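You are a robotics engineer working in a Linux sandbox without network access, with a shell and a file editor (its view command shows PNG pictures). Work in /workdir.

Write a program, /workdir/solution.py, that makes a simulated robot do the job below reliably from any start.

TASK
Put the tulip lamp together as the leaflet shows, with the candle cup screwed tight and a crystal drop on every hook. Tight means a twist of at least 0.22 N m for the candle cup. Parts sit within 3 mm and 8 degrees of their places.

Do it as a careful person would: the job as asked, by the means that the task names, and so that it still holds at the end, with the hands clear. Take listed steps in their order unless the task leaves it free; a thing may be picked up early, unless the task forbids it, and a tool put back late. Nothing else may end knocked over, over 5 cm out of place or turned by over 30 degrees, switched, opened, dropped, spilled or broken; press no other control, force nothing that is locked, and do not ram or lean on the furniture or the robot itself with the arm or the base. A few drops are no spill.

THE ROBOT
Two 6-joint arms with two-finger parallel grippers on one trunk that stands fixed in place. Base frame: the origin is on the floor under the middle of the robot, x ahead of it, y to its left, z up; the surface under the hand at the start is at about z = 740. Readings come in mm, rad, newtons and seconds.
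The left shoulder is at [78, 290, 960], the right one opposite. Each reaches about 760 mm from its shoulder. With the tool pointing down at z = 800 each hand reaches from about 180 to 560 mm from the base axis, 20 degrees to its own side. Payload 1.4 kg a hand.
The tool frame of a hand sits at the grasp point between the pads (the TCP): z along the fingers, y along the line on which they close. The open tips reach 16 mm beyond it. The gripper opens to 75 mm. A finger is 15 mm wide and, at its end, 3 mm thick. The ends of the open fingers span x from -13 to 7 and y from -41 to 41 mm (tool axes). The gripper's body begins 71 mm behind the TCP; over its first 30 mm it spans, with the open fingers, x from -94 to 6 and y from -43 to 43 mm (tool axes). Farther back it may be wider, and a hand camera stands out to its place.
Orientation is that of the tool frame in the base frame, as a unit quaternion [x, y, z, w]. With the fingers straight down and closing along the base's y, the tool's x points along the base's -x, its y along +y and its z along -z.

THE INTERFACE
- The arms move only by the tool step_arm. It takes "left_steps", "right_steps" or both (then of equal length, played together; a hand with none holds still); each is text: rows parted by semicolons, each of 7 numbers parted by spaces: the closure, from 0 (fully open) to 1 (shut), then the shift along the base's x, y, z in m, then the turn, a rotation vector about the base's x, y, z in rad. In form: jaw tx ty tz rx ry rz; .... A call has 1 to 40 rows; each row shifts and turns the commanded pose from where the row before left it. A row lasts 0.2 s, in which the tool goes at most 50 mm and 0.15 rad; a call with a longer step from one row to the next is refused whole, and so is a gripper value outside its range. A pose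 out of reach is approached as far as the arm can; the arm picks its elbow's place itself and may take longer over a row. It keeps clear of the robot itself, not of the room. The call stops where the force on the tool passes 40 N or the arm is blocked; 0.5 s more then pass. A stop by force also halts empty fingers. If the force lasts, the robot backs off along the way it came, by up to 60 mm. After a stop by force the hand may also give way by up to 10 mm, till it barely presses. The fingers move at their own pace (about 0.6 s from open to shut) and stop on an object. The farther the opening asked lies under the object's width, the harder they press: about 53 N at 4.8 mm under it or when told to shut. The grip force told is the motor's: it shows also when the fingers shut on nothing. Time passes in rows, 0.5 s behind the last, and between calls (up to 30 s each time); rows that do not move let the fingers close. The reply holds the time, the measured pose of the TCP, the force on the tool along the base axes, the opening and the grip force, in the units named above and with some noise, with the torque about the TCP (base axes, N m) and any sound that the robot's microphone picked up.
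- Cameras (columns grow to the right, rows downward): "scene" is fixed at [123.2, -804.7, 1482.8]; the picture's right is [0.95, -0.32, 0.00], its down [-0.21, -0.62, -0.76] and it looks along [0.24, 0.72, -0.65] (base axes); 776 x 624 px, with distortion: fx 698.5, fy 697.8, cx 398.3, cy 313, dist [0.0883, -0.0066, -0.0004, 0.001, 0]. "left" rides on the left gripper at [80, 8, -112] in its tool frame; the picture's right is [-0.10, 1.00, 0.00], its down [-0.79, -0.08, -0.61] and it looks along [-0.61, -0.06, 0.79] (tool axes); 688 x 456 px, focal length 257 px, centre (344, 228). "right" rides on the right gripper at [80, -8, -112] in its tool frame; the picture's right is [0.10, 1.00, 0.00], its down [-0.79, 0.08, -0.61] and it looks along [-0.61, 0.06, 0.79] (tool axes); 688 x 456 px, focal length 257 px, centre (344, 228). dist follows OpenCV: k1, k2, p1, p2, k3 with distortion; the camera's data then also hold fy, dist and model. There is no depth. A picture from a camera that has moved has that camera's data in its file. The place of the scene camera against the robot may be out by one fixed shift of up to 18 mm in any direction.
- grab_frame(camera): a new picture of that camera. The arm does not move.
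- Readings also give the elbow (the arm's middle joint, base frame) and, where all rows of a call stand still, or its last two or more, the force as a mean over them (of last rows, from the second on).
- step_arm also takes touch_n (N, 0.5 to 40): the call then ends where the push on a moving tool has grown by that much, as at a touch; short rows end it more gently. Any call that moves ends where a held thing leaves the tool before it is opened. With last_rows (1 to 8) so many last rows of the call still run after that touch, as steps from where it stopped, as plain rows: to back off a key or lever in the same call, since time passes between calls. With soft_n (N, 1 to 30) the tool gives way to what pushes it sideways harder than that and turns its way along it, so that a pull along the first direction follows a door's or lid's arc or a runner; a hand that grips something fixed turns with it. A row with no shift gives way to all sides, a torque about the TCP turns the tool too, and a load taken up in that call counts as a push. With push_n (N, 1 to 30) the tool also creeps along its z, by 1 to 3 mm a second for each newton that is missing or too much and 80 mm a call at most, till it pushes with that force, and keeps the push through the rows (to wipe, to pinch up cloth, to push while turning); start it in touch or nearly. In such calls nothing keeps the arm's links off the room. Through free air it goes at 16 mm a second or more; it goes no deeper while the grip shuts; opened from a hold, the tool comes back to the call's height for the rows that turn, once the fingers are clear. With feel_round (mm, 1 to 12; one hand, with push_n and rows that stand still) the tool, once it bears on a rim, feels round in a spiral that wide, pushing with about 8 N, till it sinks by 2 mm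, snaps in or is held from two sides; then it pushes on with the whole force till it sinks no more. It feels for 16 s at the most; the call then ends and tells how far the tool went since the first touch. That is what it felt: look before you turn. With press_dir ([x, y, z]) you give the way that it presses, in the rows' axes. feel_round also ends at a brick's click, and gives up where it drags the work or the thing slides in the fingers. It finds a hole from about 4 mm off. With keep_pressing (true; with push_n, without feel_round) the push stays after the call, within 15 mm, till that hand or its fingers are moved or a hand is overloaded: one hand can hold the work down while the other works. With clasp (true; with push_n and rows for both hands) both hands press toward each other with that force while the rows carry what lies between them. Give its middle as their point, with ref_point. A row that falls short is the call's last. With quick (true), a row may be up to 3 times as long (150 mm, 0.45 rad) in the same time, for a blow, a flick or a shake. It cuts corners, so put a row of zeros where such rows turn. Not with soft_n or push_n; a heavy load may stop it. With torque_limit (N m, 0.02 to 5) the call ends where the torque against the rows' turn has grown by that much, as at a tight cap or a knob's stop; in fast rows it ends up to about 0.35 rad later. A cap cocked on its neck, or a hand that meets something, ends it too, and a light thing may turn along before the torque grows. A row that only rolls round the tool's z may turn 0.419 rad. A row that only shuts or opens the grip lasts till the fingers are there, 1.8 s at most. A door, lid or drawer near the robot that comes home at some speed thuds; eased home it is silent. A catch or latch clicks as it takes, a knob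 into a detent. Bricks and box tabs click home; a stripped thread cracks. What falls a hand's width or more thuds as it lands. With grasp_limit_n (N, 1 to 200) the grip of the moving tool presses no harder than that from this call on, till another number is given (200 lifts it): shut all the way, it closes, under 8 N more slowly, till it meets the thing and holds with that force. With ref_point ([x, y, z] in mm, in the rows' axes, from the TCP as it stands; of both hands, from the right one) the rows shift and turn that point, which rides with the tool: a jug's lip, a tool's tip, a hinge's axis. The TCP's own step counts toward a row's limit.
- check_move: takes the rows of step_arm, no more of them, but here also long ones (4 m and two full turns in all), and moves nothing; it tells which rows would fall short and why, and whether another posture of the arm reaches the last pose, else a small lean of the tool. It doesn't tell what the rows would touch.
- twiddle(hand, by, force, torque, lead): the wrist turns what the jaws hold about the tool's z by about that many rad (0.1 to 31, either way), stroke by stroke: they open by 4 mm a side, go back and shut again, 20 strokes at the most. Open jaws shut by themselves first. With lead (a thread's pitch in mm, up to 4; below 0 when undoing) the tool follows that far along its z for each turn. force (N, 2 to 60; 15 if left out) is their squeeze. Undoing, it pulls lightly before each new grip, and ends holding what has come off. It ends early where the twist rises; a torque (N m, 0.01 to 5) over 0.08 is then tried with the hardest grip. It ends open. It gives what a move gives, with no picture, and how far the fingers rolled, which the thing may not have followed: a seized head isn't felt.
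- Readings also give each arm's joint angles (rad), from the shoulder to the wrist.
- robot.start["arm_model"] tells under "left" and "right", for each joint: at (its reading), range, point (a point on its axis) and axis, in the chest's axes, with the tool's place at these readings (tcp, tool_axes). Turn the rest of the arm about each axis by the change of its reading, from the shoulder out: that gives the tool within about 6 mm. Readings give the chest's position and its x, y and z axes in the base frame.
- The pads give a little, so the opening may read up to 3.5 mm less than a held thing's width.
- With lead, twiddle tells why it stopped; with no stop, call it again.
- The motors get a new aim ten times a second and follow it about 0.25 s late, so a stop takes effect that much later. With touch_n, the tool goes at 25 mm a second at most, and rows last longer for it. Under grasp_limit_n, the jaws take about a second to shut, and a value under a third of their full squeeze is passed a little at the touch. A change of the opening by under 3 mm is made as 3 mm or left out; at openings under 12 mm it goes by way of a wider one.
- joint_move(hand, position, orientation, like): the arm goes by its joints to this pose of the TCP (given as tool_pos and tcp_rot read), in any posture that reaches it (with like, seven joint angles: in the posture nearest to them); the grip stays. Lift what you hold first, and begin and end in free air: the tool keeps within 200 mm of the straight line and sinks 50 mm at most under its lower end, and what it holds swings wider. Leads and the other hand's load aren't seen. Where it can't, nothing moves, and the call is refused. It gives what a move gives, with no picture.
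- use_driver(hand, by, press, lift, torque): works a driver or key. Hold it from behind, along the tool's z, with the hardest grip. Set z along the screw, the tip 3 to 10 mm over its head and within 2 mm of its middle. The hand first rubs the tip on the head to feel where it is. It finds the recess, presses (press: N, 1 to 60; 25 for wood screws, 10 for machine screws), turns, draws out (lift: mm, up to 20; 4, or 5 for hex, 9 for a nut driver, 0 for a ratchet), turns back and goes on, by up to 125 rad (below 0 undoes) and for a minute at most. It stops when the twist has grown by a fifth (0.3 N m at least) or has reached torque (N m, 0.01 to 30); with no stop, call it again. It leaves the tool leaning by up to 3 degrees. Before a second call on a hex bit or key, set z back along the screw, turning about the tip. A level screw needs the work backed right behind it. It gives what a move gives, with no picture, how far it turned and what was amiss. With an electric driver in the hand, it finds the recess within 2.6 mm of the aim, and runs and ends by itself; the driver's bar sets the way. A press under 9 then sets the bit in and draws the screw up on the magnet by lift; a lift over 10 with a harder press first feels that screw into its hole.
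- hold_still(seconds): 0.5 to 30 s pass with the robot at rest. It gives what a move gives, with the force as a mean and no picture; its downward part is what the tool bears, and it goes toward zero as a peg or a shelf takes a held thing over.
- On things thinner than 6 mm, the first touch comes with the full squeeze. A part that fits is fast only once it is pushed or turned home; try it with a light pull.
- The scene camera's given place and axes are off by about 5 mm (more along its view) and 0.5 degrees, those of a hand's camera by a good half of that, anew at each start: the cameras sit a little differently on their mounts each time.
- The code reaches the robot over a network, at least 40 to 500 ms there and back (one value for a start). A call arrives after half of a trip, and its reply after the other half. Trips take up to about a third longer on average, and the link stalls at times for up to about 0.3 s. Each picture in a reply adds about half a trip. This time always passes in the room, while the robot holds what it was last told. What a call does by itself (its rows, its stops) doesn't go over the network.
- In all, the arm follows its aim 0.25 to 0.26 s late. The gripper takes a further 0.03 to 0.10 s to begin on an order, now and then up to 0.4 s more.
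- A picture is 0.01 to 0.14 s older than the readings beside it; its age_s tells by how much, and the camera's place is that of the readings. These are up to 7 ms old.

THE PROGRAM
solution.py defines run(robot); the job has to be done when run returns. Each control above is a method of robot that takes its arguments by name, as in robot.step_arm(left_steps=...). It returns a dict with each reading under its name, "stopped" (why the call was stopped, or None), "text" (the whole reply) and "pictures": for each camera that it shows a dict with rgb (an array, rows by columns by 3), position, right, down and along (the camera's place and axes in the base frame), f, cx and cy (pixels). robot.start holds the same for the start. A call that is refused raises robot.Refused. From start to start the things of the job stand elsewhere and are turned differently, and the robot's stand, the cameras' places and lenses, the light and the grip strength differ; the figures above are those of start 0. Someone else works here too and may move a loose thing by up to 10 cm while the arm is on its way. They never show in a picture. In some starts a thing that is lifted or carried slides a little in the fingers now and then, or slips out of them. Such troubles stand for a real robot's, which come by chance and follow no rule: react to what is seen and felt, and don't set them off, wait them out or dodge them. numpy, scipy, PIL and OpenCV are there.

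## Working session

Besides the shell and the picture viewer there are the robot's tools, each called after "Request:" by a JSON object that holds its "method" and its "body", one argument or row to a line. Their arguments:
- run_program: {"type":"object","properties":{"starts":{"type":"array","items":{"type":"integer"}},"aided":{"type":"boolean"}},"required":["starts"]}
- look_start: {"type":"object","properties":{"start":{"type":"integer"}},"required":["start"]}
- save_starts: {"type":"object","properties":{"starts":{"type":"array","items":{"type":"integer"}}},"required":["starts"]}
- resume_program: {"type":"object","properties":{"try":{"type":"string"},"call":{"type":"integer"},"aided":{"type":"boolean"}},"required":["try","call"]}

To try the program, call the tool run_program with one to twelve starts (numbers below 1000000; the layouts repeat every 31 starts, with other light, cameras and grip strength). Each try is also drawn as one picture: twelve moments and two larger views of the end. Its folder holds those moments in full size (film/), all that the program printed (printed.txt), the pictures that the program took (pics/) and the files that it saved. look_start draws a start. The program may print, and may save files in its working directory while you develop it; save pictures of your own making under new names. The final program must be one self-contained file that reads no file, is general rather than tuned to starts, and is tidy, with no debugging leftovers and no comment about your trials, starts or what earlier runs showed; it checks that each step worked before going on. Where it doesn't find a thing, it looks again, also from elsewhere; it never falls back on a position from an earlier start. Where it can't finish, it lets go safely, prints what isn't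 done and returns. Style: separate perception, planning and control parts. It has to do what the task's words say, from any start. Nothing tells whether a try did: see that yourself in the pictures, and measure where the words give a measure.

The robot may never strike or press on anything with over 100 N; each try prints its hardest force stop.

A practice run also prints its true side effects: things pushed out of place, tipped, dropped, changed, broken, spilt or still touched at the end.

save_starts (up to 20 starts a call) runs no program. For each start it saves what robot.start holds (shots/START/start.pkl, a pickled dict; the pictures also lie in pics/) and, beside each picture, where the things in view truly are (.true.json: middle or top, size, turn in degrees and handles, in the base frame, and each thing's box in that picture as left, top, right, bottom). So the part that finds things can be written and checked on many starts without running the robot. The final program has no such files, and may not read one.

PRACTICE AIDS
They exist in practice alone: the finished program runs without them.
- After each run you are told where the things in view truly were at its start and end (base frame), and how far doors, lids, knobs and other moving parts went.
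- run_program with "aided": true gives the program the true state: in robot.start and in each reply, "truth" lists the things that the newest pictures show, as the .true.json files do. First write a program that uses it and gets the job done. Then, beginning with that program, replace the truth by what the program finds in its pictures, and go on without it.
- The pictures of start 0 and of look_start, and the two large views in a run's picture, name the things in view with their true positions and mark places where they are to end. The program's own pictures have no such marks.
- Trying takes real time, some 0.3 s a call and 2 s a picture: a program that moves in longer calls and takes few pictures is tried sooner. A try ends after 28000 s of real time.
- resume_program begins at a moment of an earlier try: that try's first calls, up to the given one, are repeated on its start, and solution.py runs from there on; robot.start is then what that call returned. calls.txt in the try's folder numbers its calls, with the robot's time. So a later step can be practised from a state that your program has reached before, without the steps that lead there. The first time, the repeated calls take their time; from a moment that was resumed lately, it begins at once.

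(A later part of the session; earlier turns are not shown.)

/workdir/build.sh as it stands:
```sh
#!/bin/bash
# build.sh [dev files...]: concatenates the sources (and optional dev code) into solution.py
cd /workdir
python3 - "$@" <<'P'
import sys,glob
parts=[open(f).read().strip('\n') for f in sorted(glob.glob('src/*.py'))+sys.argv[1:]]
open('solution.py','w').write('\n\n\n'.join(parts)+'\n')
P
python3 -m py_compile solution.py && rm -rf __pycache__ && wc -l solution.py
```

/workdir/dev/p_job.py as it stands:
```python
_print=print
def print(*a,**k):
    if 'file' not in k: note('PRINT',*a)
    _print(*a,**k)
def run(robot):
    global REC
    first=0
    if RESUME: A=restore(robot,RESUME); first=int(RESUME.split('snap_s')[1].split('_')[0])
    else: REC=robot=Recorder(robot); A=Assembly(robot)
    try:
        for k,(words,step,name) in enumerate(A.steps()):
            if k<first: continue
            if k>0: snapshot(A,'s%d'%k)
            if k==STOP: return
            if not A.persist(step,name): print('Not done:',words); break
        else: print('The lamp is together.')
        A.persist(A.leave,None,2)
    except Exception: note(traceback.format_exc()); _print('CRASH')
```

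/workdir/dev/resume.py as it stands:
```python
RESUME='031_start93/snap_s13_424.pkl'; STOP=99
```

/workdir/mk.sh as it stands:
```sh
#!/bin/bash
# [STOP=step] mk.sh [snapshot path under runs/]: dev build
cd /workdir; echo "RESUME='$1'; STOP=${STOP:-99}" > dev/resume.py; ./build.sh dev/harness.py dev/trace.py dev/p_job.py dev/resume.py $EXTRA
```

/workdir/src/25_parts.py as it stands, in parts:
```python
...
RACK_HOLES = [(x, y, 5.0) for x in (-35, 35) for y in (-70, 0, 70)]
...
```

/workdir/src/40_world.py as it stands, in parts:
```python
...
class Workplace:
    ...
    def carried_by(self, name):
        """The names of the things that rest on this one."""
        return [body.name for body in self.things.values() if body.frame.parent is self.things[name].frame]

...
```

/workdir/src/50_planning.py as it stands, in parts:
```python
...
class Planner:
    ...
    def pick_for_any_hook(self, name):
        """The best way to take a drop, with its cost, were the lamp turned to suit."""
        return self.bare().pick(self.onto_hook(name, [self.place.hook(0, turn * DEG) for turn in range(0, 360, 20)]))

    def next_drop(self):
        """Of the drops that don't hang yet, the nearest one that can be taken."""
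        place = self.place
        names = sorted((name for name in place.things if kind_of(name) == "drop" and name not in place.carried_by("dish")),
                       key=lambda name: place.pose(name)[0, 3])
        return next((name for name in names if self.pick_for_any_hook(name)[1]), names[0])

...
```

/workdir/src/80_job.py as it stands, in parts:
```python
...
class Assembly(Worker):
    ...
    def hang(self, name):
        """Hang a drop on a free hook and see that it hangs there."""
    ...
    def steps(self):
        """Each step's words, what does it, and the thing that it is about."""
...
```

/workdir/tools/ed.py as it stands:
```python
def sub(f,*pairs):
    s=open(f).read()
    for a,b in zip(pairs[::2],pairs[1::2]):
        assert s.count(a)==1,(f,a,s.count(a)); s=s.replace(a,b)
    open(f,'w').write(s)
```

```bash
cd /workdir && cat src/60_control.py src/70_skills.py
```

```text
# ======================================================================
# Control: moving joints that are soft and stick
# ======================================================================

class Drive:
    """Commands one arm, leading each joint by what its friction swallows."""

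    SLACK = np.array([0.0072, 0.008, 0.007, 0.012, 0.0135, 0.0105])     # rad, at no load
    SLACK_PER_TORQUE = np.array([0, 0.0016, 0.0015, 0.008, 0.004, 0])   # rad per N m
    DROOP_PER_TORQUE = np.array([0, 0.00045, 0.00055, 0.002, 0.002, 0])
    GIVE = np.array([0.0125, 0.0125, 0.0125, 0.085, 0.085, 0.085])            # rad per N m of load
    PULSE_YIELD = 0.42          # how far a joint goes per rad that a one-row pulse exceeds its sticking

    def __init__(self, hand):
        self.hand = hand
        self.command = hand.q.copy()
        self.closure = 1 - hand.opening / FULL_OPENING
        self.bias = np.zeros(6)
        self.push = 0.0             # N, straight down

    def load_torques(self, q):
        """What the weight of the thing held, or the hand's push, puts on each joint."""
        held = self.hand.held
        T, points, axes = self.hand.kinematics.chain(q)
        point = apply(T @ held.frame.local(), held.shape.middle) if held else T[:3, 3]
        weight = 9.81 * MASSES[kind_of(held.name)] if held else 0.0
        return (weight - self.push) * (np.cross(point - points, -UP) * axes).sum(1) / 1000

    def aim(self, q, sense=0):
        """The command that holds a posture, or that drags the joints to it in the given senses."""
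        own, load = self.hand.kinematics.weight_torques(q), self.load_torques(q)
        slack = self.SLACK + self.SLACK_PER_TORQUE * np.abs(own + load)
        return q + self.bias + sense * slack - self.DROOP_PER_TORQUE * own - self.GIVE * load

    def commands_along(self, postures):
        """A command for each posture; joints that have next to no way to go are left to stick."""
        anchor, sense, commands = self.hand.q, np.zeros(6), []
        moving = np.ptp(np.r_[[anchor], postures], axis=0) > 0.002
        for q in postures:
            change = np.where(moving & (np.abs(q - anchor) > 0.0003), q - anchor, 0)
            sense, anchor = np.where(change == 0, sense, np.sign(change)), anchor + change
            commands.append(self.aim(q, sense))
        return commands

    def pulse(self, change):
        """Commands that make joints slip by these small angles and stick again."""
        q, sense = self.hand.q, np.sign(change)
        return [self.aim(q), self.aim(q, sense) + 0.004 * sense + change / self.PULSE_YIELD, self.aim(q + change)]

    def rows(self, commands):
        """The rows that give these commands, as (closure, shift, turn)."""
        rows, before = [], self.hand.kinematics.forward(self.command)
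        for self.command in commands:
            after = self.hand.kinematics.forward(self.command)
            step = difference(before, after)
            pieces = int(max(np.linalg.norm(step[:3]) / 49, np.linalg.norm(step[3:]) / 0.148)) + 1
            rows += [np.r_[self.closure, step[:3] / 1000 / pieces, step[3:] / pieces]] * pieces
            before = after
        return rows

    def learn(self, goal, joints, gain):
        """Take part of a free move's miss as lasting."""
        self.bias = np.clip(self.bias + gain * joints * np.clip(goal - self.hand.q, -0.015, 0.015), -0.05, 0.05)


class Motion:
    """Plays paths on the robot and keeps the hands' readings fresh."""

    def __init__(self, robot, hands):
        self.robot, self.hands = robot, hands
        self.drives = {hand: Drive(hand) for hand in hands}
        self.reply = robot.start

    def _take(self, reply):
        self.reply = reply
        for hand in self.hands:
            hand.read(reply)
        return reply

    def _play(self, hand, commands, **options):
        """Returns why the call stopped, or None."""
        rows = self.drives[hand].rows(commands)
        for first in range(0, len(rows), 40):
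            text = "; ".join(" ".join(f"{x:.7f}" for x in row) for row in rows[first:first + 40])
            reply = self._take(self.robot.step_arm(**{f"{hand.name}_steps": text}, **options))
            stopped = reply["stopped"] or ("out of reach" if "out of reach" in reply["text"] else None)
            lost = hand.held if hand.held and not hand.grips() else None
            if lost:
                lost.frame.seat(lost.frame.world(), loose(0, 0))
                hand.held = None
            if stopped:
                self.resume(hand)
            if lost:
                raise Trouble(f"the {lost.name} slipped out")
            if stopped:
                return stopped
        return None

    def resume(self, hand):
        """After a call that ended where it chose to, make the command the present posture."""
        drive = self.drives[hand]
        drive.command = drive.aim(hand.q)
        T = hand.kinematics.forward(drive.command)
        try:
            self._take(self.robot.joint_move(
                hand=hand.name, position=T[:3, 3].tolist(), orientation=Rotation.from_matrix(T[:3, :3]).as_quat().tolist(),
                like=list(self.reply[f"{hand.name}_joint angles"])))
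        except self.robot.Refused:
            drive.command = hand.q.copy()

    def follow(self, hand, path, speed=200.0, free=True, **options):
        """Go through postures at about this speed in mm/s. Returns why the call stopped, or None."""
        drive, start = self.drives[hand], hand.q
        commands = drive.commands_along(timed(hand.kinematics, [start] + list(path), speed))
        stopped = self._play(hand, commands + commands[-1:] * 2 + [drive.aim(path[-1])] * free, **options)
        if free and not stopped:
            drive.learn(path[-1], np.abs(path[-1] - start) > 0.012, 0.35)
        return stopped

    def relax(self, hand):
        """Stop pressing on whatever the hand touches."""
        self._play(hand, [self.drives[hand].aim(hand.q)])

    def bear_down(self, hand, force):
        """Push straight down with this force, also through the moves that follow."""
        drive, commands = self.drives[hand], []
        if force != drive.push:
            for drive.push in np.linspace(drive.push, force, 5)[1:]:
                commands.append(drive.aim(hand.q))
            self._play(hand, commands)

    def nudge(self, hand, change):
        """Move joints by a few mrad."""
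        drive = self.drives[hand]
        change = np.where(np.abs(change) > 0.001, change, 0)
        goal = hand.q + change
        self._play(hand, drive.pulse(change))
        drive.learn(goal, change != 0, 0.8)

    def jaws(self, hand, opening, force=200):
        drive = self.drives[hand]
        drive.closure = float(np.clip(1 - opening / FULL_OPENING, 0, 1))
        self._play(hand, [drive.command] * 2, grasp_limit_n=force)

    def twist(self, hand):
        """How hard the hand turns clockwise, seen from above."""
        return self.reply[f"{hand.name}_moment"][2]


def timed(kinematics, path, speed, row_time=0.2):
    """Postures a row apart along a path, easing in and out."""
    path = np.array(path)
    poses = [kinematics.forward(q) for q in path]
    steps = np.array([difference(a, b) for a, b in zip(poses, poses[1:])])
    lengths = np.max([np.linalg.norm(steps[:, :3], axis=1), 300 * np.linalg.norm(steps[:, 3:], axis=1),
                      300 * np.abs(np.diff(path, axis=0)).max(1)], axis=0) + 1e-6
    way = np.r_[0, np.cumsum(lengths)]
    count = int(way[-1] / (speed * row_time)) + 1
    ease = [0.3, 0.7] if count > 2 else []
    pace = np.array(ease + [1.0] * (count - len(ease)) + ease[::-1])
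    stops = np.cumsum(pace) / pace.sum() * way[-1]
    return np.transpose([np.interp(stops, way, joint) for joint in path.T])
# ======================================================================
# Skills: moving, looking, taking and leaving
# ======================================================================

# Where the left hand looks over the table from, and where it rests: x, y, z, then heading and tilt in degrees.
SURVEY = [(300, 170, 1010, -30, 8), (440, 330, 1000, -20, 20), (330, 330, 1040, 12, 14), (250, 400, 1000, -10, 5)]
SECOND_SURVEY = [(470, 150, 1050, -25, 30), (520, 300, 1060, 10, 35), (400, 460, 1020, 5, 20), (290, 260, 980, -45, 0)]
RESTS = [SURVEY[-1], (215, 460, 1040, 35, 10), (420, 440, 1100, 15, 40), (130, 490, 1060, 70, 10), (480, 300, 1130, 0, 55)]
GRIP_FORCES = {"candle": 20, "drop": 25}                         # N; the other parts get the full squeeze


def posture_at(hand, stop):
    x, y, z, azimuth, tilt = stop
    return hand.kinematics.joints(pose((x, y * hand.side, z), tool_axes(azimuth * DEG * hand.side, tilt * DEG)))


def posture(hand, tool):
    q = hand.posture_for(tool)
    if hand.kinematics.slack(q) <= 0:
        raise Trouble(f"the {hand.name} arm can't reach there")
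    return q


class Worker:
    """What the robot can do with any of the things."""

    def __init__(self, robot):
        self.place = Workplace(robot)
        self.planner = Planner(self.place)
        self.motion = Motion(robot, self.place.hands)

    # ---- moving

    def travel(self, hand, *tools):
        """Go to the first of these poses through free air. The other arm makes way for all of them."""
        other, postures = self.place.other(hand), [posture(hand, tool) for tool in tools]
        needed = [solid for q in postures for solid in arm_solids(hand, q, hand.opening, load_of(hand))]
        if min(gap(a, b, ARM_GUARD) for a in needed for b in present_solids(other)) < 12 or not self.go(hand, postures[0]):
            self.park(other, needed)
            if not self.go(hand, postures[0]):
                raise Trouble(f"the {hand.name} arm has no free way")

    def go(self, hand, q, room=0.0, keep_off=()):
        """Go round everything as it stands to a posture, if that has this much room. Returns whether it did."""
        beside = present_solids(self.place.other(hand))
        if Clearance(self.place, hand, hand.opening, load_of(hand), other_arm=beside + list(keep_off))(q, room) < room:
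            return False
        if joint_distance(hand.q, q) < 0.02:
            return True
        path = route(Clearance(self.place, hand, hand.opening, load_of(hand), other_arm=beside), q)
        if path is not None and self.motion.follow(hand, path, 150.0 if hand.held else 220.0):
            raise Trouble(f"the {hand.name} arm was stopped on its way")
        return path is not None

    def park(self, hand, keep_off=()):
        """Put a hand out of the way. Returns whether it did."""
        return any(self.go(hand, posture_at(hand, stop), 12, keep_off) for stop in RESTS)

    def reach(self, hand, *tools, speed=80.0, free=True):
        """Take the tool along straight lines. Unless it moves `free`, it goes on pressing at the end."""
        path = []
        for start, end in zip((hand.tool(),) + tools, tools):
            path += [posture(hand, tool) for tool in straight(start, end)]
        if self.motion.follow(hand, path, speed, free):
            raise Trouble(f"the {hand.name} hand met something")

    def withdraw(self, hand, distance=STANDOFF):
        self.reach(hand, drawn_back(hand, hand.tool(), distance))

    def trim(self, hand, point, target, way, tolerance, nudges=5):
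        """Nudge the wrist till a point of the tool frame lies on the line through `target` along `way`."""
        across, drive = np.eye(3) - np.outer(way, way), self.motion.drives[hand]
        bias = drive.bias
        for count in range(nudges + 1):
            here = apply(hand.tool(), point)
            error = across @ (target - here)
            if np.linalg.norm(error) < tolerance:
                return
            if np.linalg.norm(error) < 8 and count < nudges:
                change = np.linalg.lstsq(across @ hand.point_jacobian(here)[:, 3:5], error, rcond=None)[0]
                self.motion.nudge(hand, np.r_[0, 0, 0, np.clip(change, -0.012, 0.012), 0])
        drive.bias = bias                                       # the hand is probably in touch with something

    # ---- looking

    def views_from(self, stops):
        """What each hand's camera sees from those of the stops that it can get to, and the scene."""
        views = []
        for hand in self.place.hands:
            self.park(self.place.other(hand))
            views += [self.place.view(hand) for stop in stops if self.go(hand, posture_at(hand, stop), 20)]
        return views + [self.place.view()]

    def survey(self):
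        """Look over the whole table."""
        place, pictures = self.place, self.motion.robot.start["pictures"]
        views = []
        if place.table is None:
            views = [place.view(hand, pictures[hand.name]) for hand in place.hands] + [place.view(None, pictures["scene"])]
            for hand, view in zip(place.hands, views):
                place.gauge_camera(hand, view)
        for hand in place.hands:
            self.motion.jaws(hand, 0)
        for hand in place.hands:
            self.park(hand)
            place.gauge_camera(hand, place.view(hand))
        for stops in (SURVEY, SECOND_SURVEY):
            views += self.views_from(stops)
            place.survey(views)
            if set(LOOKS) <= set(place.things):
                return
        missing = [kind for kind in LOOKS if kind not in place.things and kind not in ("leaflet", "block")]
        if missing:
            raise Trouble("not in sight: " + ", ".join(missing))

    def look(self, *hands):
        """Bring the estimate up to date from these hands' cameras. Returns each thing's support."""
        place = self.place
        for hand in place.hands:
            if hand.held:
                place.loosen(hand.held.name, (1.5, 0.4, 1.5, 0.015, 0.04, 0.015), np.eye(4))
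        views = [place.view(hand) for hand in hands]
        support = place.refine(views)
        astray = [name for name, body in place.things.items() if body.frame.parent is None and support[name].doubtful()]
        found = [name for name in astray if place.search(name, views, place.pose(name)[:3, 3])]
        found += [hand for hand in hands if hand.held and support[hand.held.name].share() < 0.45
                  and place.search_in_hand(hand, views, support[hand.held.name])]
        if found:
            support = place.refine(views)
        return support

    def watch(self, hand, points, way):
        """Put the other hand where its camera sees these points from the side, while this one goes its way."""
        other, tool = self.place.other(hand), self.tool_with(hand, way.goal)
        later = (arm_solids(hand, posture(hand, tool), hand.opening, load_of(hand))
                 + arm_solids(hand, posture(hand, drawn_back(hand, tool, 35)), hand.hold.opening))
        sight = np.mean(points, axis=0) - apply(hand.tool(), CAMERA_PLACE)
        q = self.planner.viewpoint(other, np.array(points), present_solids(hand), later, sight)
        if q is not None:
            self.go(other, q)

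    def views_of(self, point, radius):
        """What each hand's camera can see of the space round a point."""
        place, views = self.place, []
        points = point + radius * np.array([level(k * np.pi / 2) for k in range(4)] + [0 * UP])
        for hand in place.hands:
            q = self.planner.viewpoint(hand, points, present_solids(place.other(hand)))
            if q is not None and self.go(hand, q):
                views.append(place.view(hand))
        return views

    def seek(self, name):
        """Find a thing again: near where it was last, or else anywhere."""
        place, last = self.place, self.place.pose(name)[:3, 3]
        for stops in (None, SURVEY, SECOND_SURVEY):
            views = self.views_from(stops) if stops else self.views_of(np.r_[last[:2], TABLE_Z + 50], 70) + [place.view()]
            place.refine(views)
            if place.relocate(name, views, None if stops else last):
                place.refine(views)
                return
        raise Trouble(f"the {name} is nowhere to be seen")

    # ---- taking

    def pick_up(self, errand, holds=None):
        """Take a part and lift it clear, unless it is held already. Returns the hand."""
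        place, name = self.place, errand.name
        for _ in range(4):
            if place.holder(name):
                return place.holder(name)
            pick = self.planner.pick(errand, holds)[1]
            if pick is None:
                raise Trouble(f"the {name} is out of reach")
            if self.approach(name, pick, [shifted(place.pose(name) @ pick.tool, 30 * UP)]):
                self.close_on(name, pick)
                self.lift(pick.hand)
        raise Trouble(f"the {name} keeps being moved")

    def approach(self, name, pick, onward=()):
        """Bring the open fingers round a thing. Returns False if it has been moved."""
        place, (hand, hold, on_part) = self.place, pick
        planned = place.pose(name)
        tool, hand.hold = planned @ on_part, hold
        self.motion.jaws(hand, hold.opening)
        self.travel(hand, drawn_back(hand, tool), tool, *onward)
        for distance in (14, 0):
            if not self.look(hand)[name].sure():
                raise Trouble(f"the {name} isn't where it was")
            if np.linalg.norm((place.pose(name) @ on_part - planned @ on_part)[:3, 3]) > 12:
                self.reach(hand, drawn_back(hand, tool))
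                return False
            tool = place.pose(name) @ on_part
            self.reach(hand, drawn_back(hand, tool, distance))
        self.trim(hand, np.zeros(3), tool[:3, 3], tool[:3, 2], 1.8, nudges=3)
        return True

    def close_on(self, name, pick):
        place, (hand, hold, on_part) = self.place, pick
        self.motion.jaws(hand, 0, GRIP_FORCES.get(kind_of(name), 200))
        if not hand.grips():
            raise Trouble(f"the fingers missed the {name}")
        grip = inverse(hand.tool()) @ place.pose(name)
        grip[1, 3] -= (grip @ on_part)[1, 3]
        hand.held = place.things[name]
        place.attach(name, hand.frame, hold.scoop @ grip, loose(1.0, 0.02))

    def lift(self, hand):
        """Raise what a hand holds till it is free, and see that it has come along."""
        name = hand.held.name
        self.reach(hand, shifted(hand.tool(), self.planner.rise_to_clear(name) * UP))
        if not self.look(hand)[name].sure():
            raise Trouble(f"the {name} doesn't sit in the hand as it should")

    # ---- leaving

    @staticmethod
    def tool_with(hand, T):
        """The tool's pose at which what it holds has this one."""
        return T @ inverse(hand.held.frame.local())

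    def carry(self, errand, hand):
        """Bring what a hand holds to the start of the best way to its place. Returns that way."""
        way = self.planner.put(errand, hand, hand.held.frame.local(), hand.hold.opening)[1]
        if way is None:
            self.put_aside(hand)
            raise Trouble(f"the {errand.name} has to be taken anew")
        self.travel(hand, self.tool_with(hand, way.start), self.tool_with(hand, way.goal))
        return way

    def let_go(self, hand, parent, spread):
        """Open the fingers, take the thing as resting on `parent`, and draw back."""
        place, name = self.place, hand.held.name
        T = place.pose(name)
        if parent is None:
            place.stand(name, T, 3.0)
        else:
            place.attach(name, place.things[parent].frame, inverse(place.pose(parent)) @ T, spread)
        hand.held = None
        self.motion.jaws(hand, hand.hold.opening)
        self.motion.relax(hand)
        self.withdraw(hand, 35)

    def set_down(self, errand, hand):
        """Leave what a hand holds on the table or in the rack."""
        way = self.carry(errand, hand)
        self.look(hand)
        self.reach(hand, self.tool_with(hand, way.start), speed=40.0)
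        self.reach(hand, self.tool_with(hand, shifted(way.goal, -1.5 * UP)), speed=40.0, free=False)
        self.let_go(hand, "rack" if "rack" in errand.met else None, loose(1.5, 0.05))
        if not self.look(hand)[errand.name].sure():
            raise Trouble(f"the {errand.name} isn't where it was put")

    def move_to(self, name, spot, holds=None):
        """Stand a part at another place on the table."""
        errand = self.planner.onto_table(name, spot)
        self.set_down(errand, self.pick_up(errand, holds))

    def put_aside(self, hand):
        errand = self.planner.aside(hand)
        if errand is None:
            raise Trouble(f"there is nowhere to put the {hand.held.name}")
        self.set_down(errand, hand)

    def back_out(self):
        """Free the hands from whatever they were at."""
        for hand in self.place.hands:
            self.motion.bear_down(hand, 0)
            if hand.held:
                self.reach(hand, *(self.tool_with(hand, T) for T in self.planner.way_out(hand.held.name)), speed=40.0)
            elif hand.hold:
                self.motion.jaws(hand, max(hand.hold.opening, hand.opening))
                if Clearance(self.place, hand, hand.opening)(hand.q) < 12:
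                    self.withdraw(hand)
```

```bash
cd /workdir && cat src/80_job.py
```

```text
# ======================================================================
# The job
# ======================================================================

class Assembly(Worker):
    """The steps of the leaflet."""

    HOVER = 7.0
    TIGHT, AMPLY_TIGHT = 0.33, 0.45     # N m over the wrist's own friction; 0.22 is asked for

    def on_axis(self, height, turn=0.0):
        return self.place.pose("foot") @ upright(0, 0, turn, height)

    def set_foot(self):
        if self.place.holder("foot"):
            self.put_aside(self.place.holder("foot"))
        spot = self.planner.lamp_spot()
        if spot is None:
            raise Trouble("there is no place to build the lamp")
        if np.linalg.norm(spot - self.place.pose("foot")[:3, 3]) > 20:
            self.move_to("foot", spot)

    def look_at_lamp(self, hand, planned):
        """Look with both cameras; the part must still be in the hand, and the lamp where it was."""
        support, foot = self.look(*self.place.hands), self.place.pose("foot")
        if not support["foot"].sure() or np.abs(foot - planned)[:2, 3].max() > 15:
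            raise Trouble("the lamp has been moved")
        if support[hand.held.name].doubtful():
            raise Trouble(f"the {hand.held.name} doesn't sit in the hand as it should")

    # ---- parts that go on the lamp's axis

    def fit(self, name):
        """Put a part on the lamp and see that it sits there."""
        place, seat = self.place, THREAD_START if name == "cup" else SEATS[name]
        if not self.sits(name, seat):
            hand, turn = self.bring(name)
            self.enter(name, hand, turn)
            self.reach(hand, self.tool_with(hand, self.on_axis(seat - 2, turn)), speed=50.0, free=False)
            self.let_go(hand, "foot", (1, 1, 3, 0.02, 0.02, 0.05))
            if not (self.look(*place.hands)[name].sure() and self.sits(name, seat)):
                raise Trouble(f"the {name} doesn't sit in its place")

    def sits(self, name, seat):
        T = inverse(self.on_axis(seat)) @ self.place.pose(name)
        return (name in self.place.carried_by("foot") and np.hypot(*T[:2, 3]) < 3 and -5 < T[2, 3] < 2.5
                and lean(T) < 6 * DEG)

    def bring(self, name):
        """Take a part and hold it over the lamp, watched by the other hand. Returns the hand and the part's turn."""
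        if not self.place.holder(name) and self.planner.pick(self.planner.onto_lamp(name))[1] is None:
            self.fetch(name)
        hand = self.pick_up(self.planner.onto_lamp(name))
        way = self.carry(self.planner.onto_lamp(name), hand)
        self.watch(hand, [self.on_axis(ENTRIES[name] + z)[:3, 3] for z in (-25, -5, 10, 30)], way)
        return hand, heading((inverse(self.place.pose("foot")) @ way.goal)[:, 0])

    def fetch(self, name):
        """Move a part to where it is easier to take."""
        holds = holds_of(name) + far_holds_of(name)
        spot = self.planner.handy_spot(name, holds)
        if spot is None:
            raise Trouble(f"the {name} is out of reach")
        self.move_to(name, spot, holds)

    def enter(self, name, hand, turn):
        """Line a held part up with the lamp's axis and lower it a little past the entry."""
        place, foot, entry = self.place, self.place.pose("foot"), ENTRIES[name]
        self.look_at_lamp(hand, foot)
        for _ in range(4):
            heights = [z + self.HOVER for z in (TOPS[name], entry) if TABLE_Z + z < place.pose(name)[2, 3]]
            self.reach(hand, *(self.tool_with(hand, self.on_axis(z, turn)) for z in heights + [entry + self.HOVER]), speed=50.0)
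            for _ in range(3):
                self.look_at_lamp(hand, foot)
                before, sinking = hand.q, hand.point_jacobian(place.pose(name)[:3, 3])[:, 1]
                self.trim(hand, hand.held.frame.local()[:3, 3], self.on_axis(entry)[:3, 3], unit(sinking), 0.5)
                if np.abs(hand.q - before).max() < 0.004:
                    break
            sink = (entry - 8 + TABLE_Z - place.pose(name)[2, 3]) / sinking[2]
            self.motion.follow(hand, [hand.q + [0, sink, 0, 0, 0, 0]], 20.0, free=False)
            self.look_at_lamp(hand, foot)
            if place.pose(name)[2, 3] < TABLE_Z + entry - 3.5:
                return
        raise Trouble(f"the {name} doesn't go on")

    # ---- turning the cup

    def get_round_cup(self, angle):
        """Bring a hand to the cup to turn it. Returns the hand, the turn it is at and the stroke it can make."""
        place = self.place
        for _ in range(3):
            plan = self.planner.turning(angle)
            if plan is None:
                raise Trouble("no hand can turn the cup")
            hand, hold, start, stroke = plan
            tools = [on_cup(place.pose("cup"), hold, turn) for turn in np.linspace(start, start - stroke, 5)]
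            if self.approach("foot", Pick(hand, hold, inverse(place.pose("foot")) @ tools[0]), tools[1:]):
                return hand, start, stroke
        raise Trouble("the lamp keeps being moved")

    def swing(self, hand, start, end, speed=300.0, free=False):
        """Take the hand round the cup from one turn to another."""
        T = self.place.pose("cup")
        turns = np.linspace(start, end, int(abs(end - start) / 0.1) + 2)[1:]
        self.reach(hand, *(on_cup(T, hand.hold, turn) for turn in turns), speed=speed, free=free)

    def grip_cup(self, hand):
        self.motion.jaws(hand, 0)
        if not hand.grips():
            raise Trouble("the fingers missed the cup")

    def release_cup(self, hand, turned_by):
        """Open the fingers and see how the lamp stands. Returns how far it has turned more than expected."""
        place = self.place
        self.motion.jaws(hand, hand.hold.opening)
        place.stand("foot", place.pose("foot") @ upright(0, 0, turned_by, 0), 3.0)
        views = [place.view(hand)]
        place.refine(views)
        extra = hook_turn(views, place.pose("dish"))
        place.stand("foot", place.pose("foot") @ upright(0, 0, extra, 0), 2.0)
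        place.loosen("cup", (0, 0, 1, 0, 0, 0))
        place.refine(views, (5, 3, 2))
        return extra

    def screw_cup(self):
        """Run the cup down till the lamp turns along; then bear down on it and tighten it."""
        hand, start, stroke = self.get_round_cup(210 * DEG)
        end, twists = start - stroke, []
        for count in range(int(12 * np.pi / stroke)):
            if count:
                self.swing(hand, end, start, free=True)
            self.grip_cup(hand)
            self.swing(hand, start, end)
            twists.append(self.motion.twist(hand))
            dragged = abs(self.release_cup(hand, 0.0)) > 10 * DEG
            if (dragged or twists[-1] > np.median(twists) + 0.09) and count * stroke > 3 * np.pi:
                self.swing(hand, end, start - stroke / 4, free=True)
                if self.tighten(hand, start - stroke / 4, end, min(np.median(twists), 0.15)):
                    self.withdraw(hand, 40)
                    return
        raise Trouble("the cup doesn't get tight")

    def tighten(self, hand, start, end, friction):
        self.grip_cup(hand)
        turns, twist = np.arange(start, end, -8 * DEG), 0.0
        for k, (before, after) in enumerate(zip(turns, turns[1:])):
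            if k in (0, 5):
                self.motion.bear_down(hand, 18 if k == 0 else 26)
            self.swing(hand, before, after, speed=100.0)
            twist = max(twist, self.motion.twist(hand) - friction)
            if twist > self.AMPLY_TIGHT:
                break
        self.motion.bear_down(hand, 0)
        self.release_cup(hand, 0.0)
        return twist > self.TIGHT

    def turn_lamp(self, angle):
        """Turn the whole lamp clockwise, the way that tightens the cup."""
        while angle > 12 * DEG:
            hand, start, stroke = self.get_round_cup(angle)
            self.grip_cup(hand)
            self.swing(hand, start, start - stroke, speed=100.0)
            self.release_cup(hand, -stroke)
            self.withdraw(hand, 40)
            angle -= stroke

    # ---- drops

    def hang(self, name):
        """Hang a drop on a free hook and see that it hangs there."""
        place, planner = self.place, self.planner
        if name in place.carried_by("dish"):
            return
        if not place.holder(name):
            self.turn_lamp(planner.turn_for(name))
        hand = self.pick_up(planner.onto_hook(name, map(place.hook, place.free_hooks())))
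        way = self.carry(planner.onto_hook(name, map(place.hook, place.free_hooks())), hand)
        number, foot, (valley, tip) = place.hook_near(way.goal), place.pose("foot"), HOOK[1:]
        attitude = (inverse(place.hook(number)) @ way.goal)[:3, :3]

        def eye_at(point):
            return self.tool_with(hand, at_hook(place.hook(number), attitude, point))
        self.watch(hand, apply(place.hook(number), [(r, 0, z) for r, z in (valley, tip, tip + (8, 0), valley - (0, 25))]), way)
        self.look_at_lamp(hand, foot)
        self.reach(hand, eye_at(tip + (7, 1)), speed=40.0)
        self.look_at_lamp(hand, foot)
        eye, hook = apply(hand.held.frame.local(), EYE_HEIGHT * UP), place.hook(number)
        self.trim(hand, eye, apply(hook, (tip[0], 0, tip[1])), hook[:3, 0], 1.2)
        self.reach(hand, eye_at(tip + (-1, -0.5)), eye_at(valley + (0.5, 0.5)), speed=25.0)
        self.look_at_lamp(hand, foot)
        self.reach(hand, eye_at(valley - (0, EYE_PLAY)), speed=25.0)
        self.let_go(hand, "dish", loose(2, 0.05))
        place.hang(name, number, heading(attitude[:, 0]))
        if not self.look(*place.hands)[name].sure():
            raise Trouble(f"the {name} doesn't hang on its hook")

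    # ---- the whole

    def steps(self):
        """Each step's words, what does it, and the thing that it is about."""
        yield "look over the table", self.survey, None
        yield "stand the foot", self.set_foot, "foot"
        for name in ("stem", "dish", "cup"):
            yield f"put the {name} on", partial(self.fit, name), name
        yield "screw the cup tight", self.screw_cup, "cup"
        for _ in RACK_HOLES:
            name = self.planner.next_drop()
            yield "hang the drops", partial(self.hang, name), name
        for name in ("candle", "shade"):
            yield f"put the {name} in", partial(self.fit, name), name

    def recover(self, name):
        """After a step went wrong, get the hands free and find the lamp and the step's thing again."""
        place = self.place
        self.back_out()
        for each in dict.fromkeys((name, "foot")) if name else ():
            hand = place.holder(each)
            if hand is None:
                self.seek(each)
            elif not self.look(*place.hands)[each].sure():
                self.put_aside(hand)

    def persist(self, step, name, attempts=4):
        """Do a step, starting it anew if it goes wrong. Returns whether it got done."""
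        for attempt in range(attempts):
            try:
                if attempt:
                    self.recover(name)
                step()
                return True
            except (Trouble, self.motion.robot.Refused) as trouble:
                print(f"Trouble: {trouble}")
        return False

    def leave(self):
        """End with empty hands, clear of everything."""
        self.back_out()
        for hand in self.place.hands:
            if hand.held:
                self.put_aside(hand)
        for hand in self.place.hands:
            self.park(hand)


def run(robot):
    assembly = Assembly(robot)
    for words, step, name in assembly.steps():
        if not assembly.persist(step, name):
            print(f"Not done: {words}, and all that comes after it in the leaflet.")
            break
    else:
        print("The lamp is together.")
    assembly.persist(assembly.leave, None, 2)
```

```bash
cd /workdir && python3 - <<'E'
import sys; sys.path.insert(0,'tools')
from ed import sub
sub('src/50_planning.py','''        """Of the drops that don't hang yet, the nearest one that can be taken."""''','''        """Of the drops that don't hang yet, the nearest one that can be taken, or None if all hang."""''',
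'''names if self.pick_for_any_hook(name)[1]), names[0])''','''names if self.pick_for_any_hook(name)[1]), names and names[0] or None)''')
sub('src/80_job.py','''        for _ in RACK_HOLES:
            name = self.planner.next_drop()
''','''        for name in iter(self.planner.next_drop, None):
''')
sub('dev/p_job.py','''        for k,(words,step,name) in enumerate(A.steps()):
''','''        for words,step,name in A.steps():
            k=5 if 'screw' in words else 6+len(A.place.carried_by('dish')) if 'drop' in words else [None,'foot','stem','dish','cup',*'1234567','candle','shade'].index(name)
''')
E
./mk.sh 031_start93/snap_s13_424.pkl
```

```text
2716 solution.py
```

Request:
{"method": "resume_program", "body": {
  "try": "031_start93",
  "call": 424,
  "aided": true
}}

```text
start 93: the program ran to its end; ended at 929 s after 38 calls; force stops 0; side effects: none; picture: runs/033_start93/film.png
truly, at the start (base frame, mm): lamp foot middle [500.0, 42.0, 816.0], turned -99.0 degrees; lamp stem middle [265.0, 216.0, 790.0], turned 54.0 degrees; drip dish middle [273.0, 32.0, 747.0], turned 25.0 degrees; crystal drop middle [390.0, -151.0, 782.0], turned -19.0 degrees; crystal drop middle [368.0, -218.0, 782.0], turned -19.0 degrees; crystal drop middle [345.0, -284.0, 782.0], turned -19.0 degrees; crystal drop middle [457.0, -174.0, 782.0], turned -19.0 degrees; crystal drop middle [434.0, -240.0, 782.0], turned -19.0 degrees; crystal drop middle [412.0, -306.0, 782.0], turned -19.0 degrees; stub candle middle [252.0, 338.0, 780.0], turned 146.0 degrees; tulip shade middle [543.0, 195.0, 801.0], turned -86.0 degrees; candle cup middle [420.0, 181.0, 760.0], turned -102.0 degrees; prism rack middle [401.0, -229.0, 754.0], turned -109.0 degrees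; candle block middle [360.0, 340.0, 752.0], turned -90.0 degrees; leaflet middle [639.0, -342.0, 873.0], turned -91.0 degrees
truly, at the end (base frame, mm): lamp foot middle [450.0, 68.0, 816.0], turned -156.0 degrees; lamp stem middle [450.0, 68.0, 820.0], turned -53.0 degrees; drip dish middle [450.0, 68.0, 877.0], turned 39.0 degrees; crystal drop middle [495.0, 105.0, 839.0], turned -140.0 degrees; crystal drop middle [504.0, 48.0, 839.0], turned 163.0 degrees; crystal drop middle [459.0, 11.0, 839.0], turned 101.0 degrees; crystal drop middle [405.0, 31.0, 839.0], turned 39.0 degrees; crystal drop middle [396.0, 89.0, 839.0], turned -20.0 degrees; crystal drop middle [441.0, 126.0, 839.0], turned -81.0 degrees; stub candle middle [450.0, 68.0, 943.0], turned 16.0 degrees; tulip shade middle [451.0, 68.0, 964.0], turned -68.0 degrees; candle cup middle [450.0, 68.0, 900.0], turned -169.0 degrees; candle block middle [360.0, 340.0, 752.0], turned -90.0 degrees; prism rack middle [401.0, -229.0, 754.0], turned -109.0 degrees; leaflet middle [639.0, -342.0, 873.0], turned -91.0 degrees
The lamp is together.
```

```bash
cd /workdir && tools/lg 033_start93 40 | cut -c1-220; ./mk.sh 031_start105/snap_s13_507.pkl
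```

```text
 424     0s    0c fit shade
 424     0s    0c  bring shade
 424     0s    1c   pick_up shade
 424     0s    1c    approach shade Pick(left,tilt28,az-33) [..1]
 426   875s    1c     follow L miss[-1.6 -1.6 -2.4] q[3 4 2 4 0 6] F[0 0 0] 
 427   875s    2c     look L fo:64/260 sh:71/228 di:82/175 | candle[ -0.1   0.  162.9] lean0.4 TRUE c[0. 0.] z163.0 t0 ft0 
 428   877s    2c     follow L miss[-1.8 -1.3 -1.8] q[ 3 -1  8 -2  1  9] F[0 0 0] 
 429   877s    2c     look L fo:61/203 sh:71/243 | candle[ -0.1   0.  162.9] lean0.4 TRUE c[0. 0.] z163.0 t0 ft0 
 430   879s    2c     follow L miss[-0.1 -0.9  0.1] q[ 2  4 -7  8 -1  0] F[-1  0 -1] 
 430   879s    2c     trim L 0.87
 432   883s    2c    follow L miss[ 6.1 -0.5  5.8] q[  2  -3 -14  -9   1   0] F[ 0  0 -2] 
 433   883s    2c    look L fo:78/457 sh:69/193 di:85/332 dr4:82/178 | shade[ 89.  130.7  27.2] lean2.2 TRUE c[ 87. 131.] z24.0 t3 ft0
 434   888s    3c   follow L miss[ 4.1 -2.1  3.6] q[ -3   5 -11 -14 -10  -3] F[-1  0 -3] 
 434   888s    3c   watch L [..4] Way0.0
 435   892s    4c    follow R miss[-0.2  1.3  1.4] q[ 2 -3  1 -2 -4 -4] F[0 0 0] 
 435   892s    4c  enter shade L 0.00
 437   892s    4c   look LR fo:66/1778 sh:66/241 di:69/1244 le:32/95 cu:61/220 dr1:72/252 dr2:74/178 dr6:74/249 | shade[ -6.4   2.1 257.4] lean0.7 TRUE c[-8.  2.] z256.0 t2 ft0
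 438   897s    4c   follow L miss[-0.2  0.7  0.2] q[-2 -7 10 -9 -1 -1] F[ 1  0 -1] 
 440   897s    5c   look LR fo:68/1728 sh:65/300 di:70/1276 cu:65/162 dr1:70/266 dr2:77/183 dr6:77/253 | shade[ -2.1  -1.8 183.8] lean0.7 TRUE c[-2. -1.] z182.0 t1 ft0
 445   904s    5c   trim L 0.82
 447   904s    6c   look LR fo:67/1743 sh:67/302 di:70/1286 cu:61/172 dr1:71/267 dr2:72/183 dr6:77/261 | shade[  0.2   0.5 183.4] lean0.3 TRUE c[0. 1.] z182.0 t1 ft0
 449   908s    6c   trim L 0.47
 450   910s    6c   follow L miss[ 0.5  0.2 -0. ] q[-2  2 -2  1 -2  0] F[-1  1 -1] 
 452   910s    6c   look LR fo:67/1707 sh:66/275 di:69/1305 dr1:72/285 dr2:73/183 dr6:75/259 | shade[ -0.5   0.6 168.7] lean2.2 TRUE c[1. 1.] z166.0 t2 ft0
 453   913s    6c  follow L miss[-1.1  0.2 -3.5] q[ 1  1  9 -3  1  0] F[ 3 -1  1] 
 453   913s    6c  let_go L foot [..6]
 456   917s    6c   follow L miss[ 1.4  1.6 -2.4] q[-4 10 -6  8  1 -4] F[-1  1 -1] 
 458   917s    7c  look LR fo:68/1963 sh:68/299 di:70/1254 dr1:73/255 dr2:75/181 dr6:75/244 | candle[ -0.3   0.1 162.4] lean0.2 TRUE c[0. 0.] z163.0 t0 ft0 
 458   917s    7c PRINT The lamp is together.
 458   917s    7c leave
 458   917s    7c  back_out
 460   920s    7c  park L
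 461   925s    7c   follow L miss[-0.8  0.2 -2.9] q[ 5  6  8 -4  9  2] F[-1 -1  0] 
 461   925s    7c  park R
 462   929s    7c   follow R miss[ 0.9 -0.3 -1.6] q[ 0  6  1 -4  1  2] F[0 0 0] 
2716 solution.py
```

Request:
{"method": "resume_program", "body": {
  "try": "031_start105",
  "call": 507,
  "aided": true
}}

```text
start 105: the program ran to its end; ended at 1448 s after 146 calls; force stops 0; side effects: none; picture: runs/034_start105/film.png
truly, at the start (base frame, mm): lamp foot middle [543.0, -15.0, 816.0], turned -105.0 degrees; lamp stem middle [378.0, 201.0, 790.0], turned 13.0 degrees; drip dish middle [361.0, -30.0, 747.0], turned 23.0 degrees; crystal drop middle [385.0, -200.0, 782.0], turned -19.0 degrees; crystal drop middle [362.0, -266.0, 782.0], turned -19.0 degrees; crystal drop middle [339.0, -332.0, 782.0], turned -19.0 degrees; crystal drop middle [451.0, -223.0, 782.0], turned -19.0 degrees; crystal drop middle [428.0, -289.0, 782.0], turned -19.0 degrees; crystal drop middle [405.0, -355.0, 782.0], turned -19.0 degrees; stub candle middle [642.0, 12.0, 780.0], turned 172.0 degrees; tulip shade middle [641.0, 184.0, 801.0], turned 107.0 degrees; candle cup middle [368.0, 313.0, 760.0], turned -29.0 degrees; prism rack middle [395.0, -278.0, 754.0], turned -109.0 degrees; candle block middle [460.0, 340.0, 752.0], turned -90.0 degrees
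truly, at the end (base frame, mm): lamp foot middle [404.0, 116.0, 816.0], turned 171.0 degrees; lamp stem middle [404.0, 115.0, 820.0], turned -86.0 degrees; drip dish middle [404.0, 116.0, 877.0], turned -56.0 degrees; crystal drop middle [462.0, 121.0, 839.0], turned -174.0 degrees; crystal drop middle [346.0, 112.0, 839.0], turned 7.0 degrees; crystal drop middle [436.0, 68.0, 839.0], turned 126.0 degrees; crystal drop middle [378.0, 64.0, 839.0], turned 65.0 degrees; crystal drop middle [371.0, 164.0, 839.0], turned -55.0 degrees; crystal drop middle [429.0, 168.0, 839.0], turned -114.0 degrees; stub candle middle [404.0, 116.0, 943.0], turned -164.0 degrees; tulip shade middle [650.0, 176.0, 779.0], turned 86.0 degrees; candle cup middle [404.0, 116.0, 900.0], turned -90.0 degrees; prism rack middle [395.0, -278.0, 754.0], turned -109.0 degrees; candle block middle [460.0, 340.0, 752.0], turned -90.0 degrees
Trouble: the shade slipped out
Trouble: the shade is nowhere to be seen
Trouble: the shade is nowhere to be seen
Trouble: the shade is nowhere to be seen
Not done: put the shade in
```

```bash
cd /workdir && tools/lg 034_start105 400 | head -24 | cut -c1-260; grep -n "" runs/034_start105/calls.txt | sed -n 1,16p | cut -c1-400
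```

```text
 507     0s    1c fit shade
 507     0s    1c  bring shade
 507     0s    1c   pick_up shade
 507     0s    2c    approach shade Pick(left,tilt28,az-33) [..1]
 509  1152s    3c     follow L miss[2.9 4.1 5.1] q[-10   4 -25  17  -8  -9] F[-1  0 -1] 
 510  1152s    3c     look L fo:77/307 sh:70/230 di:76/204 | candle[  0.8   0.4 161.6] lean0.2 TRUE c[0. 0.] z163.0 t0 ft0 
 511  1155s    3c     follow L miss[2.5 2.6 6.8] q[ -7  -3 -20  16  -7  -5] F[-2  1  0] 
 512  1155s    3c     look L sh:69/244 | candle[  0.7   0.4 161.6] lean0.2 TRUE c[0. 0.] z163.0 t0 ft0 
 513  1157s    3c     follow L miss[2.7 0.8 2.5] q[ -2   7 -21  13  -3   0] F[-2  0  0] 
 514  1159s    3c     trim L 0.72
 516  1162s    3c    follow L miss[ 6.5 -0.3  8.5] q[  0  -3 -19  -6  -1   0] F[-2  1 -2] 
 517  1162s    3c    look L fo:72/173 sh:69/197 | shade[233.6  76.3  23. ] lean2.1 TRUE c[231.  76.] z21.0 t3 ft0
 517  1162s    3c   park R [..14]
 518  1168s    3c    follow R miss[-2.1  1.   2.2] q[ -7 -11   0   8 -10  -5] F[1 0 0] 
 519  1171s    4c REPLY step_arm stopped in row 6 (left hand): the held thing left the tool; the commanded pose is now the measured one | left joints allow a turn about the tool's z of: [3.8
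 520  1172s    4c    !! follow the shade slipped out
 520  1172s    4c   !! bring the shade slipped out
 520  1172s    4c  !! fit the shade slipped out
 520  1172s    4c PRINT Trouble: the shade slipped out
 520  1172s    4c recover shade
 520  1172s    4c  back_out
 522  1176s    4c   follow L miss[-2.3  3.7 -4. ] q[ -6 -14  33 -14   3  -3] F[ 2 -1  1] 
 523  1177s    4c  seek shade
 524  1184s    4c   follow L miss[-8.2  2.3 -4.7] q[ -3  -8  31 -10  -2   2] F[-1  0  0] 
1:1 1.6 s step_arm
2:2 3.2 s step_arm
3:3 7.1 s step_arm
4:4 7.4 s grab_frame
5:5 10.8 s step_arm
6:6 11.1 s grab_frame
7:7 14.5 s step_arm
8:8 14.8 s grab_frame
9:9 17.8 s step_arm
10:10 18.1 s grab_frame
11:11 20.8 s step_arm
12:12 21.1 s grab_frame
13:13 24.1 s step_arm
14:14 24.4 s grab_frame
15:15 27.8 s step_arm
16:16 28.0 s grab_frame
```

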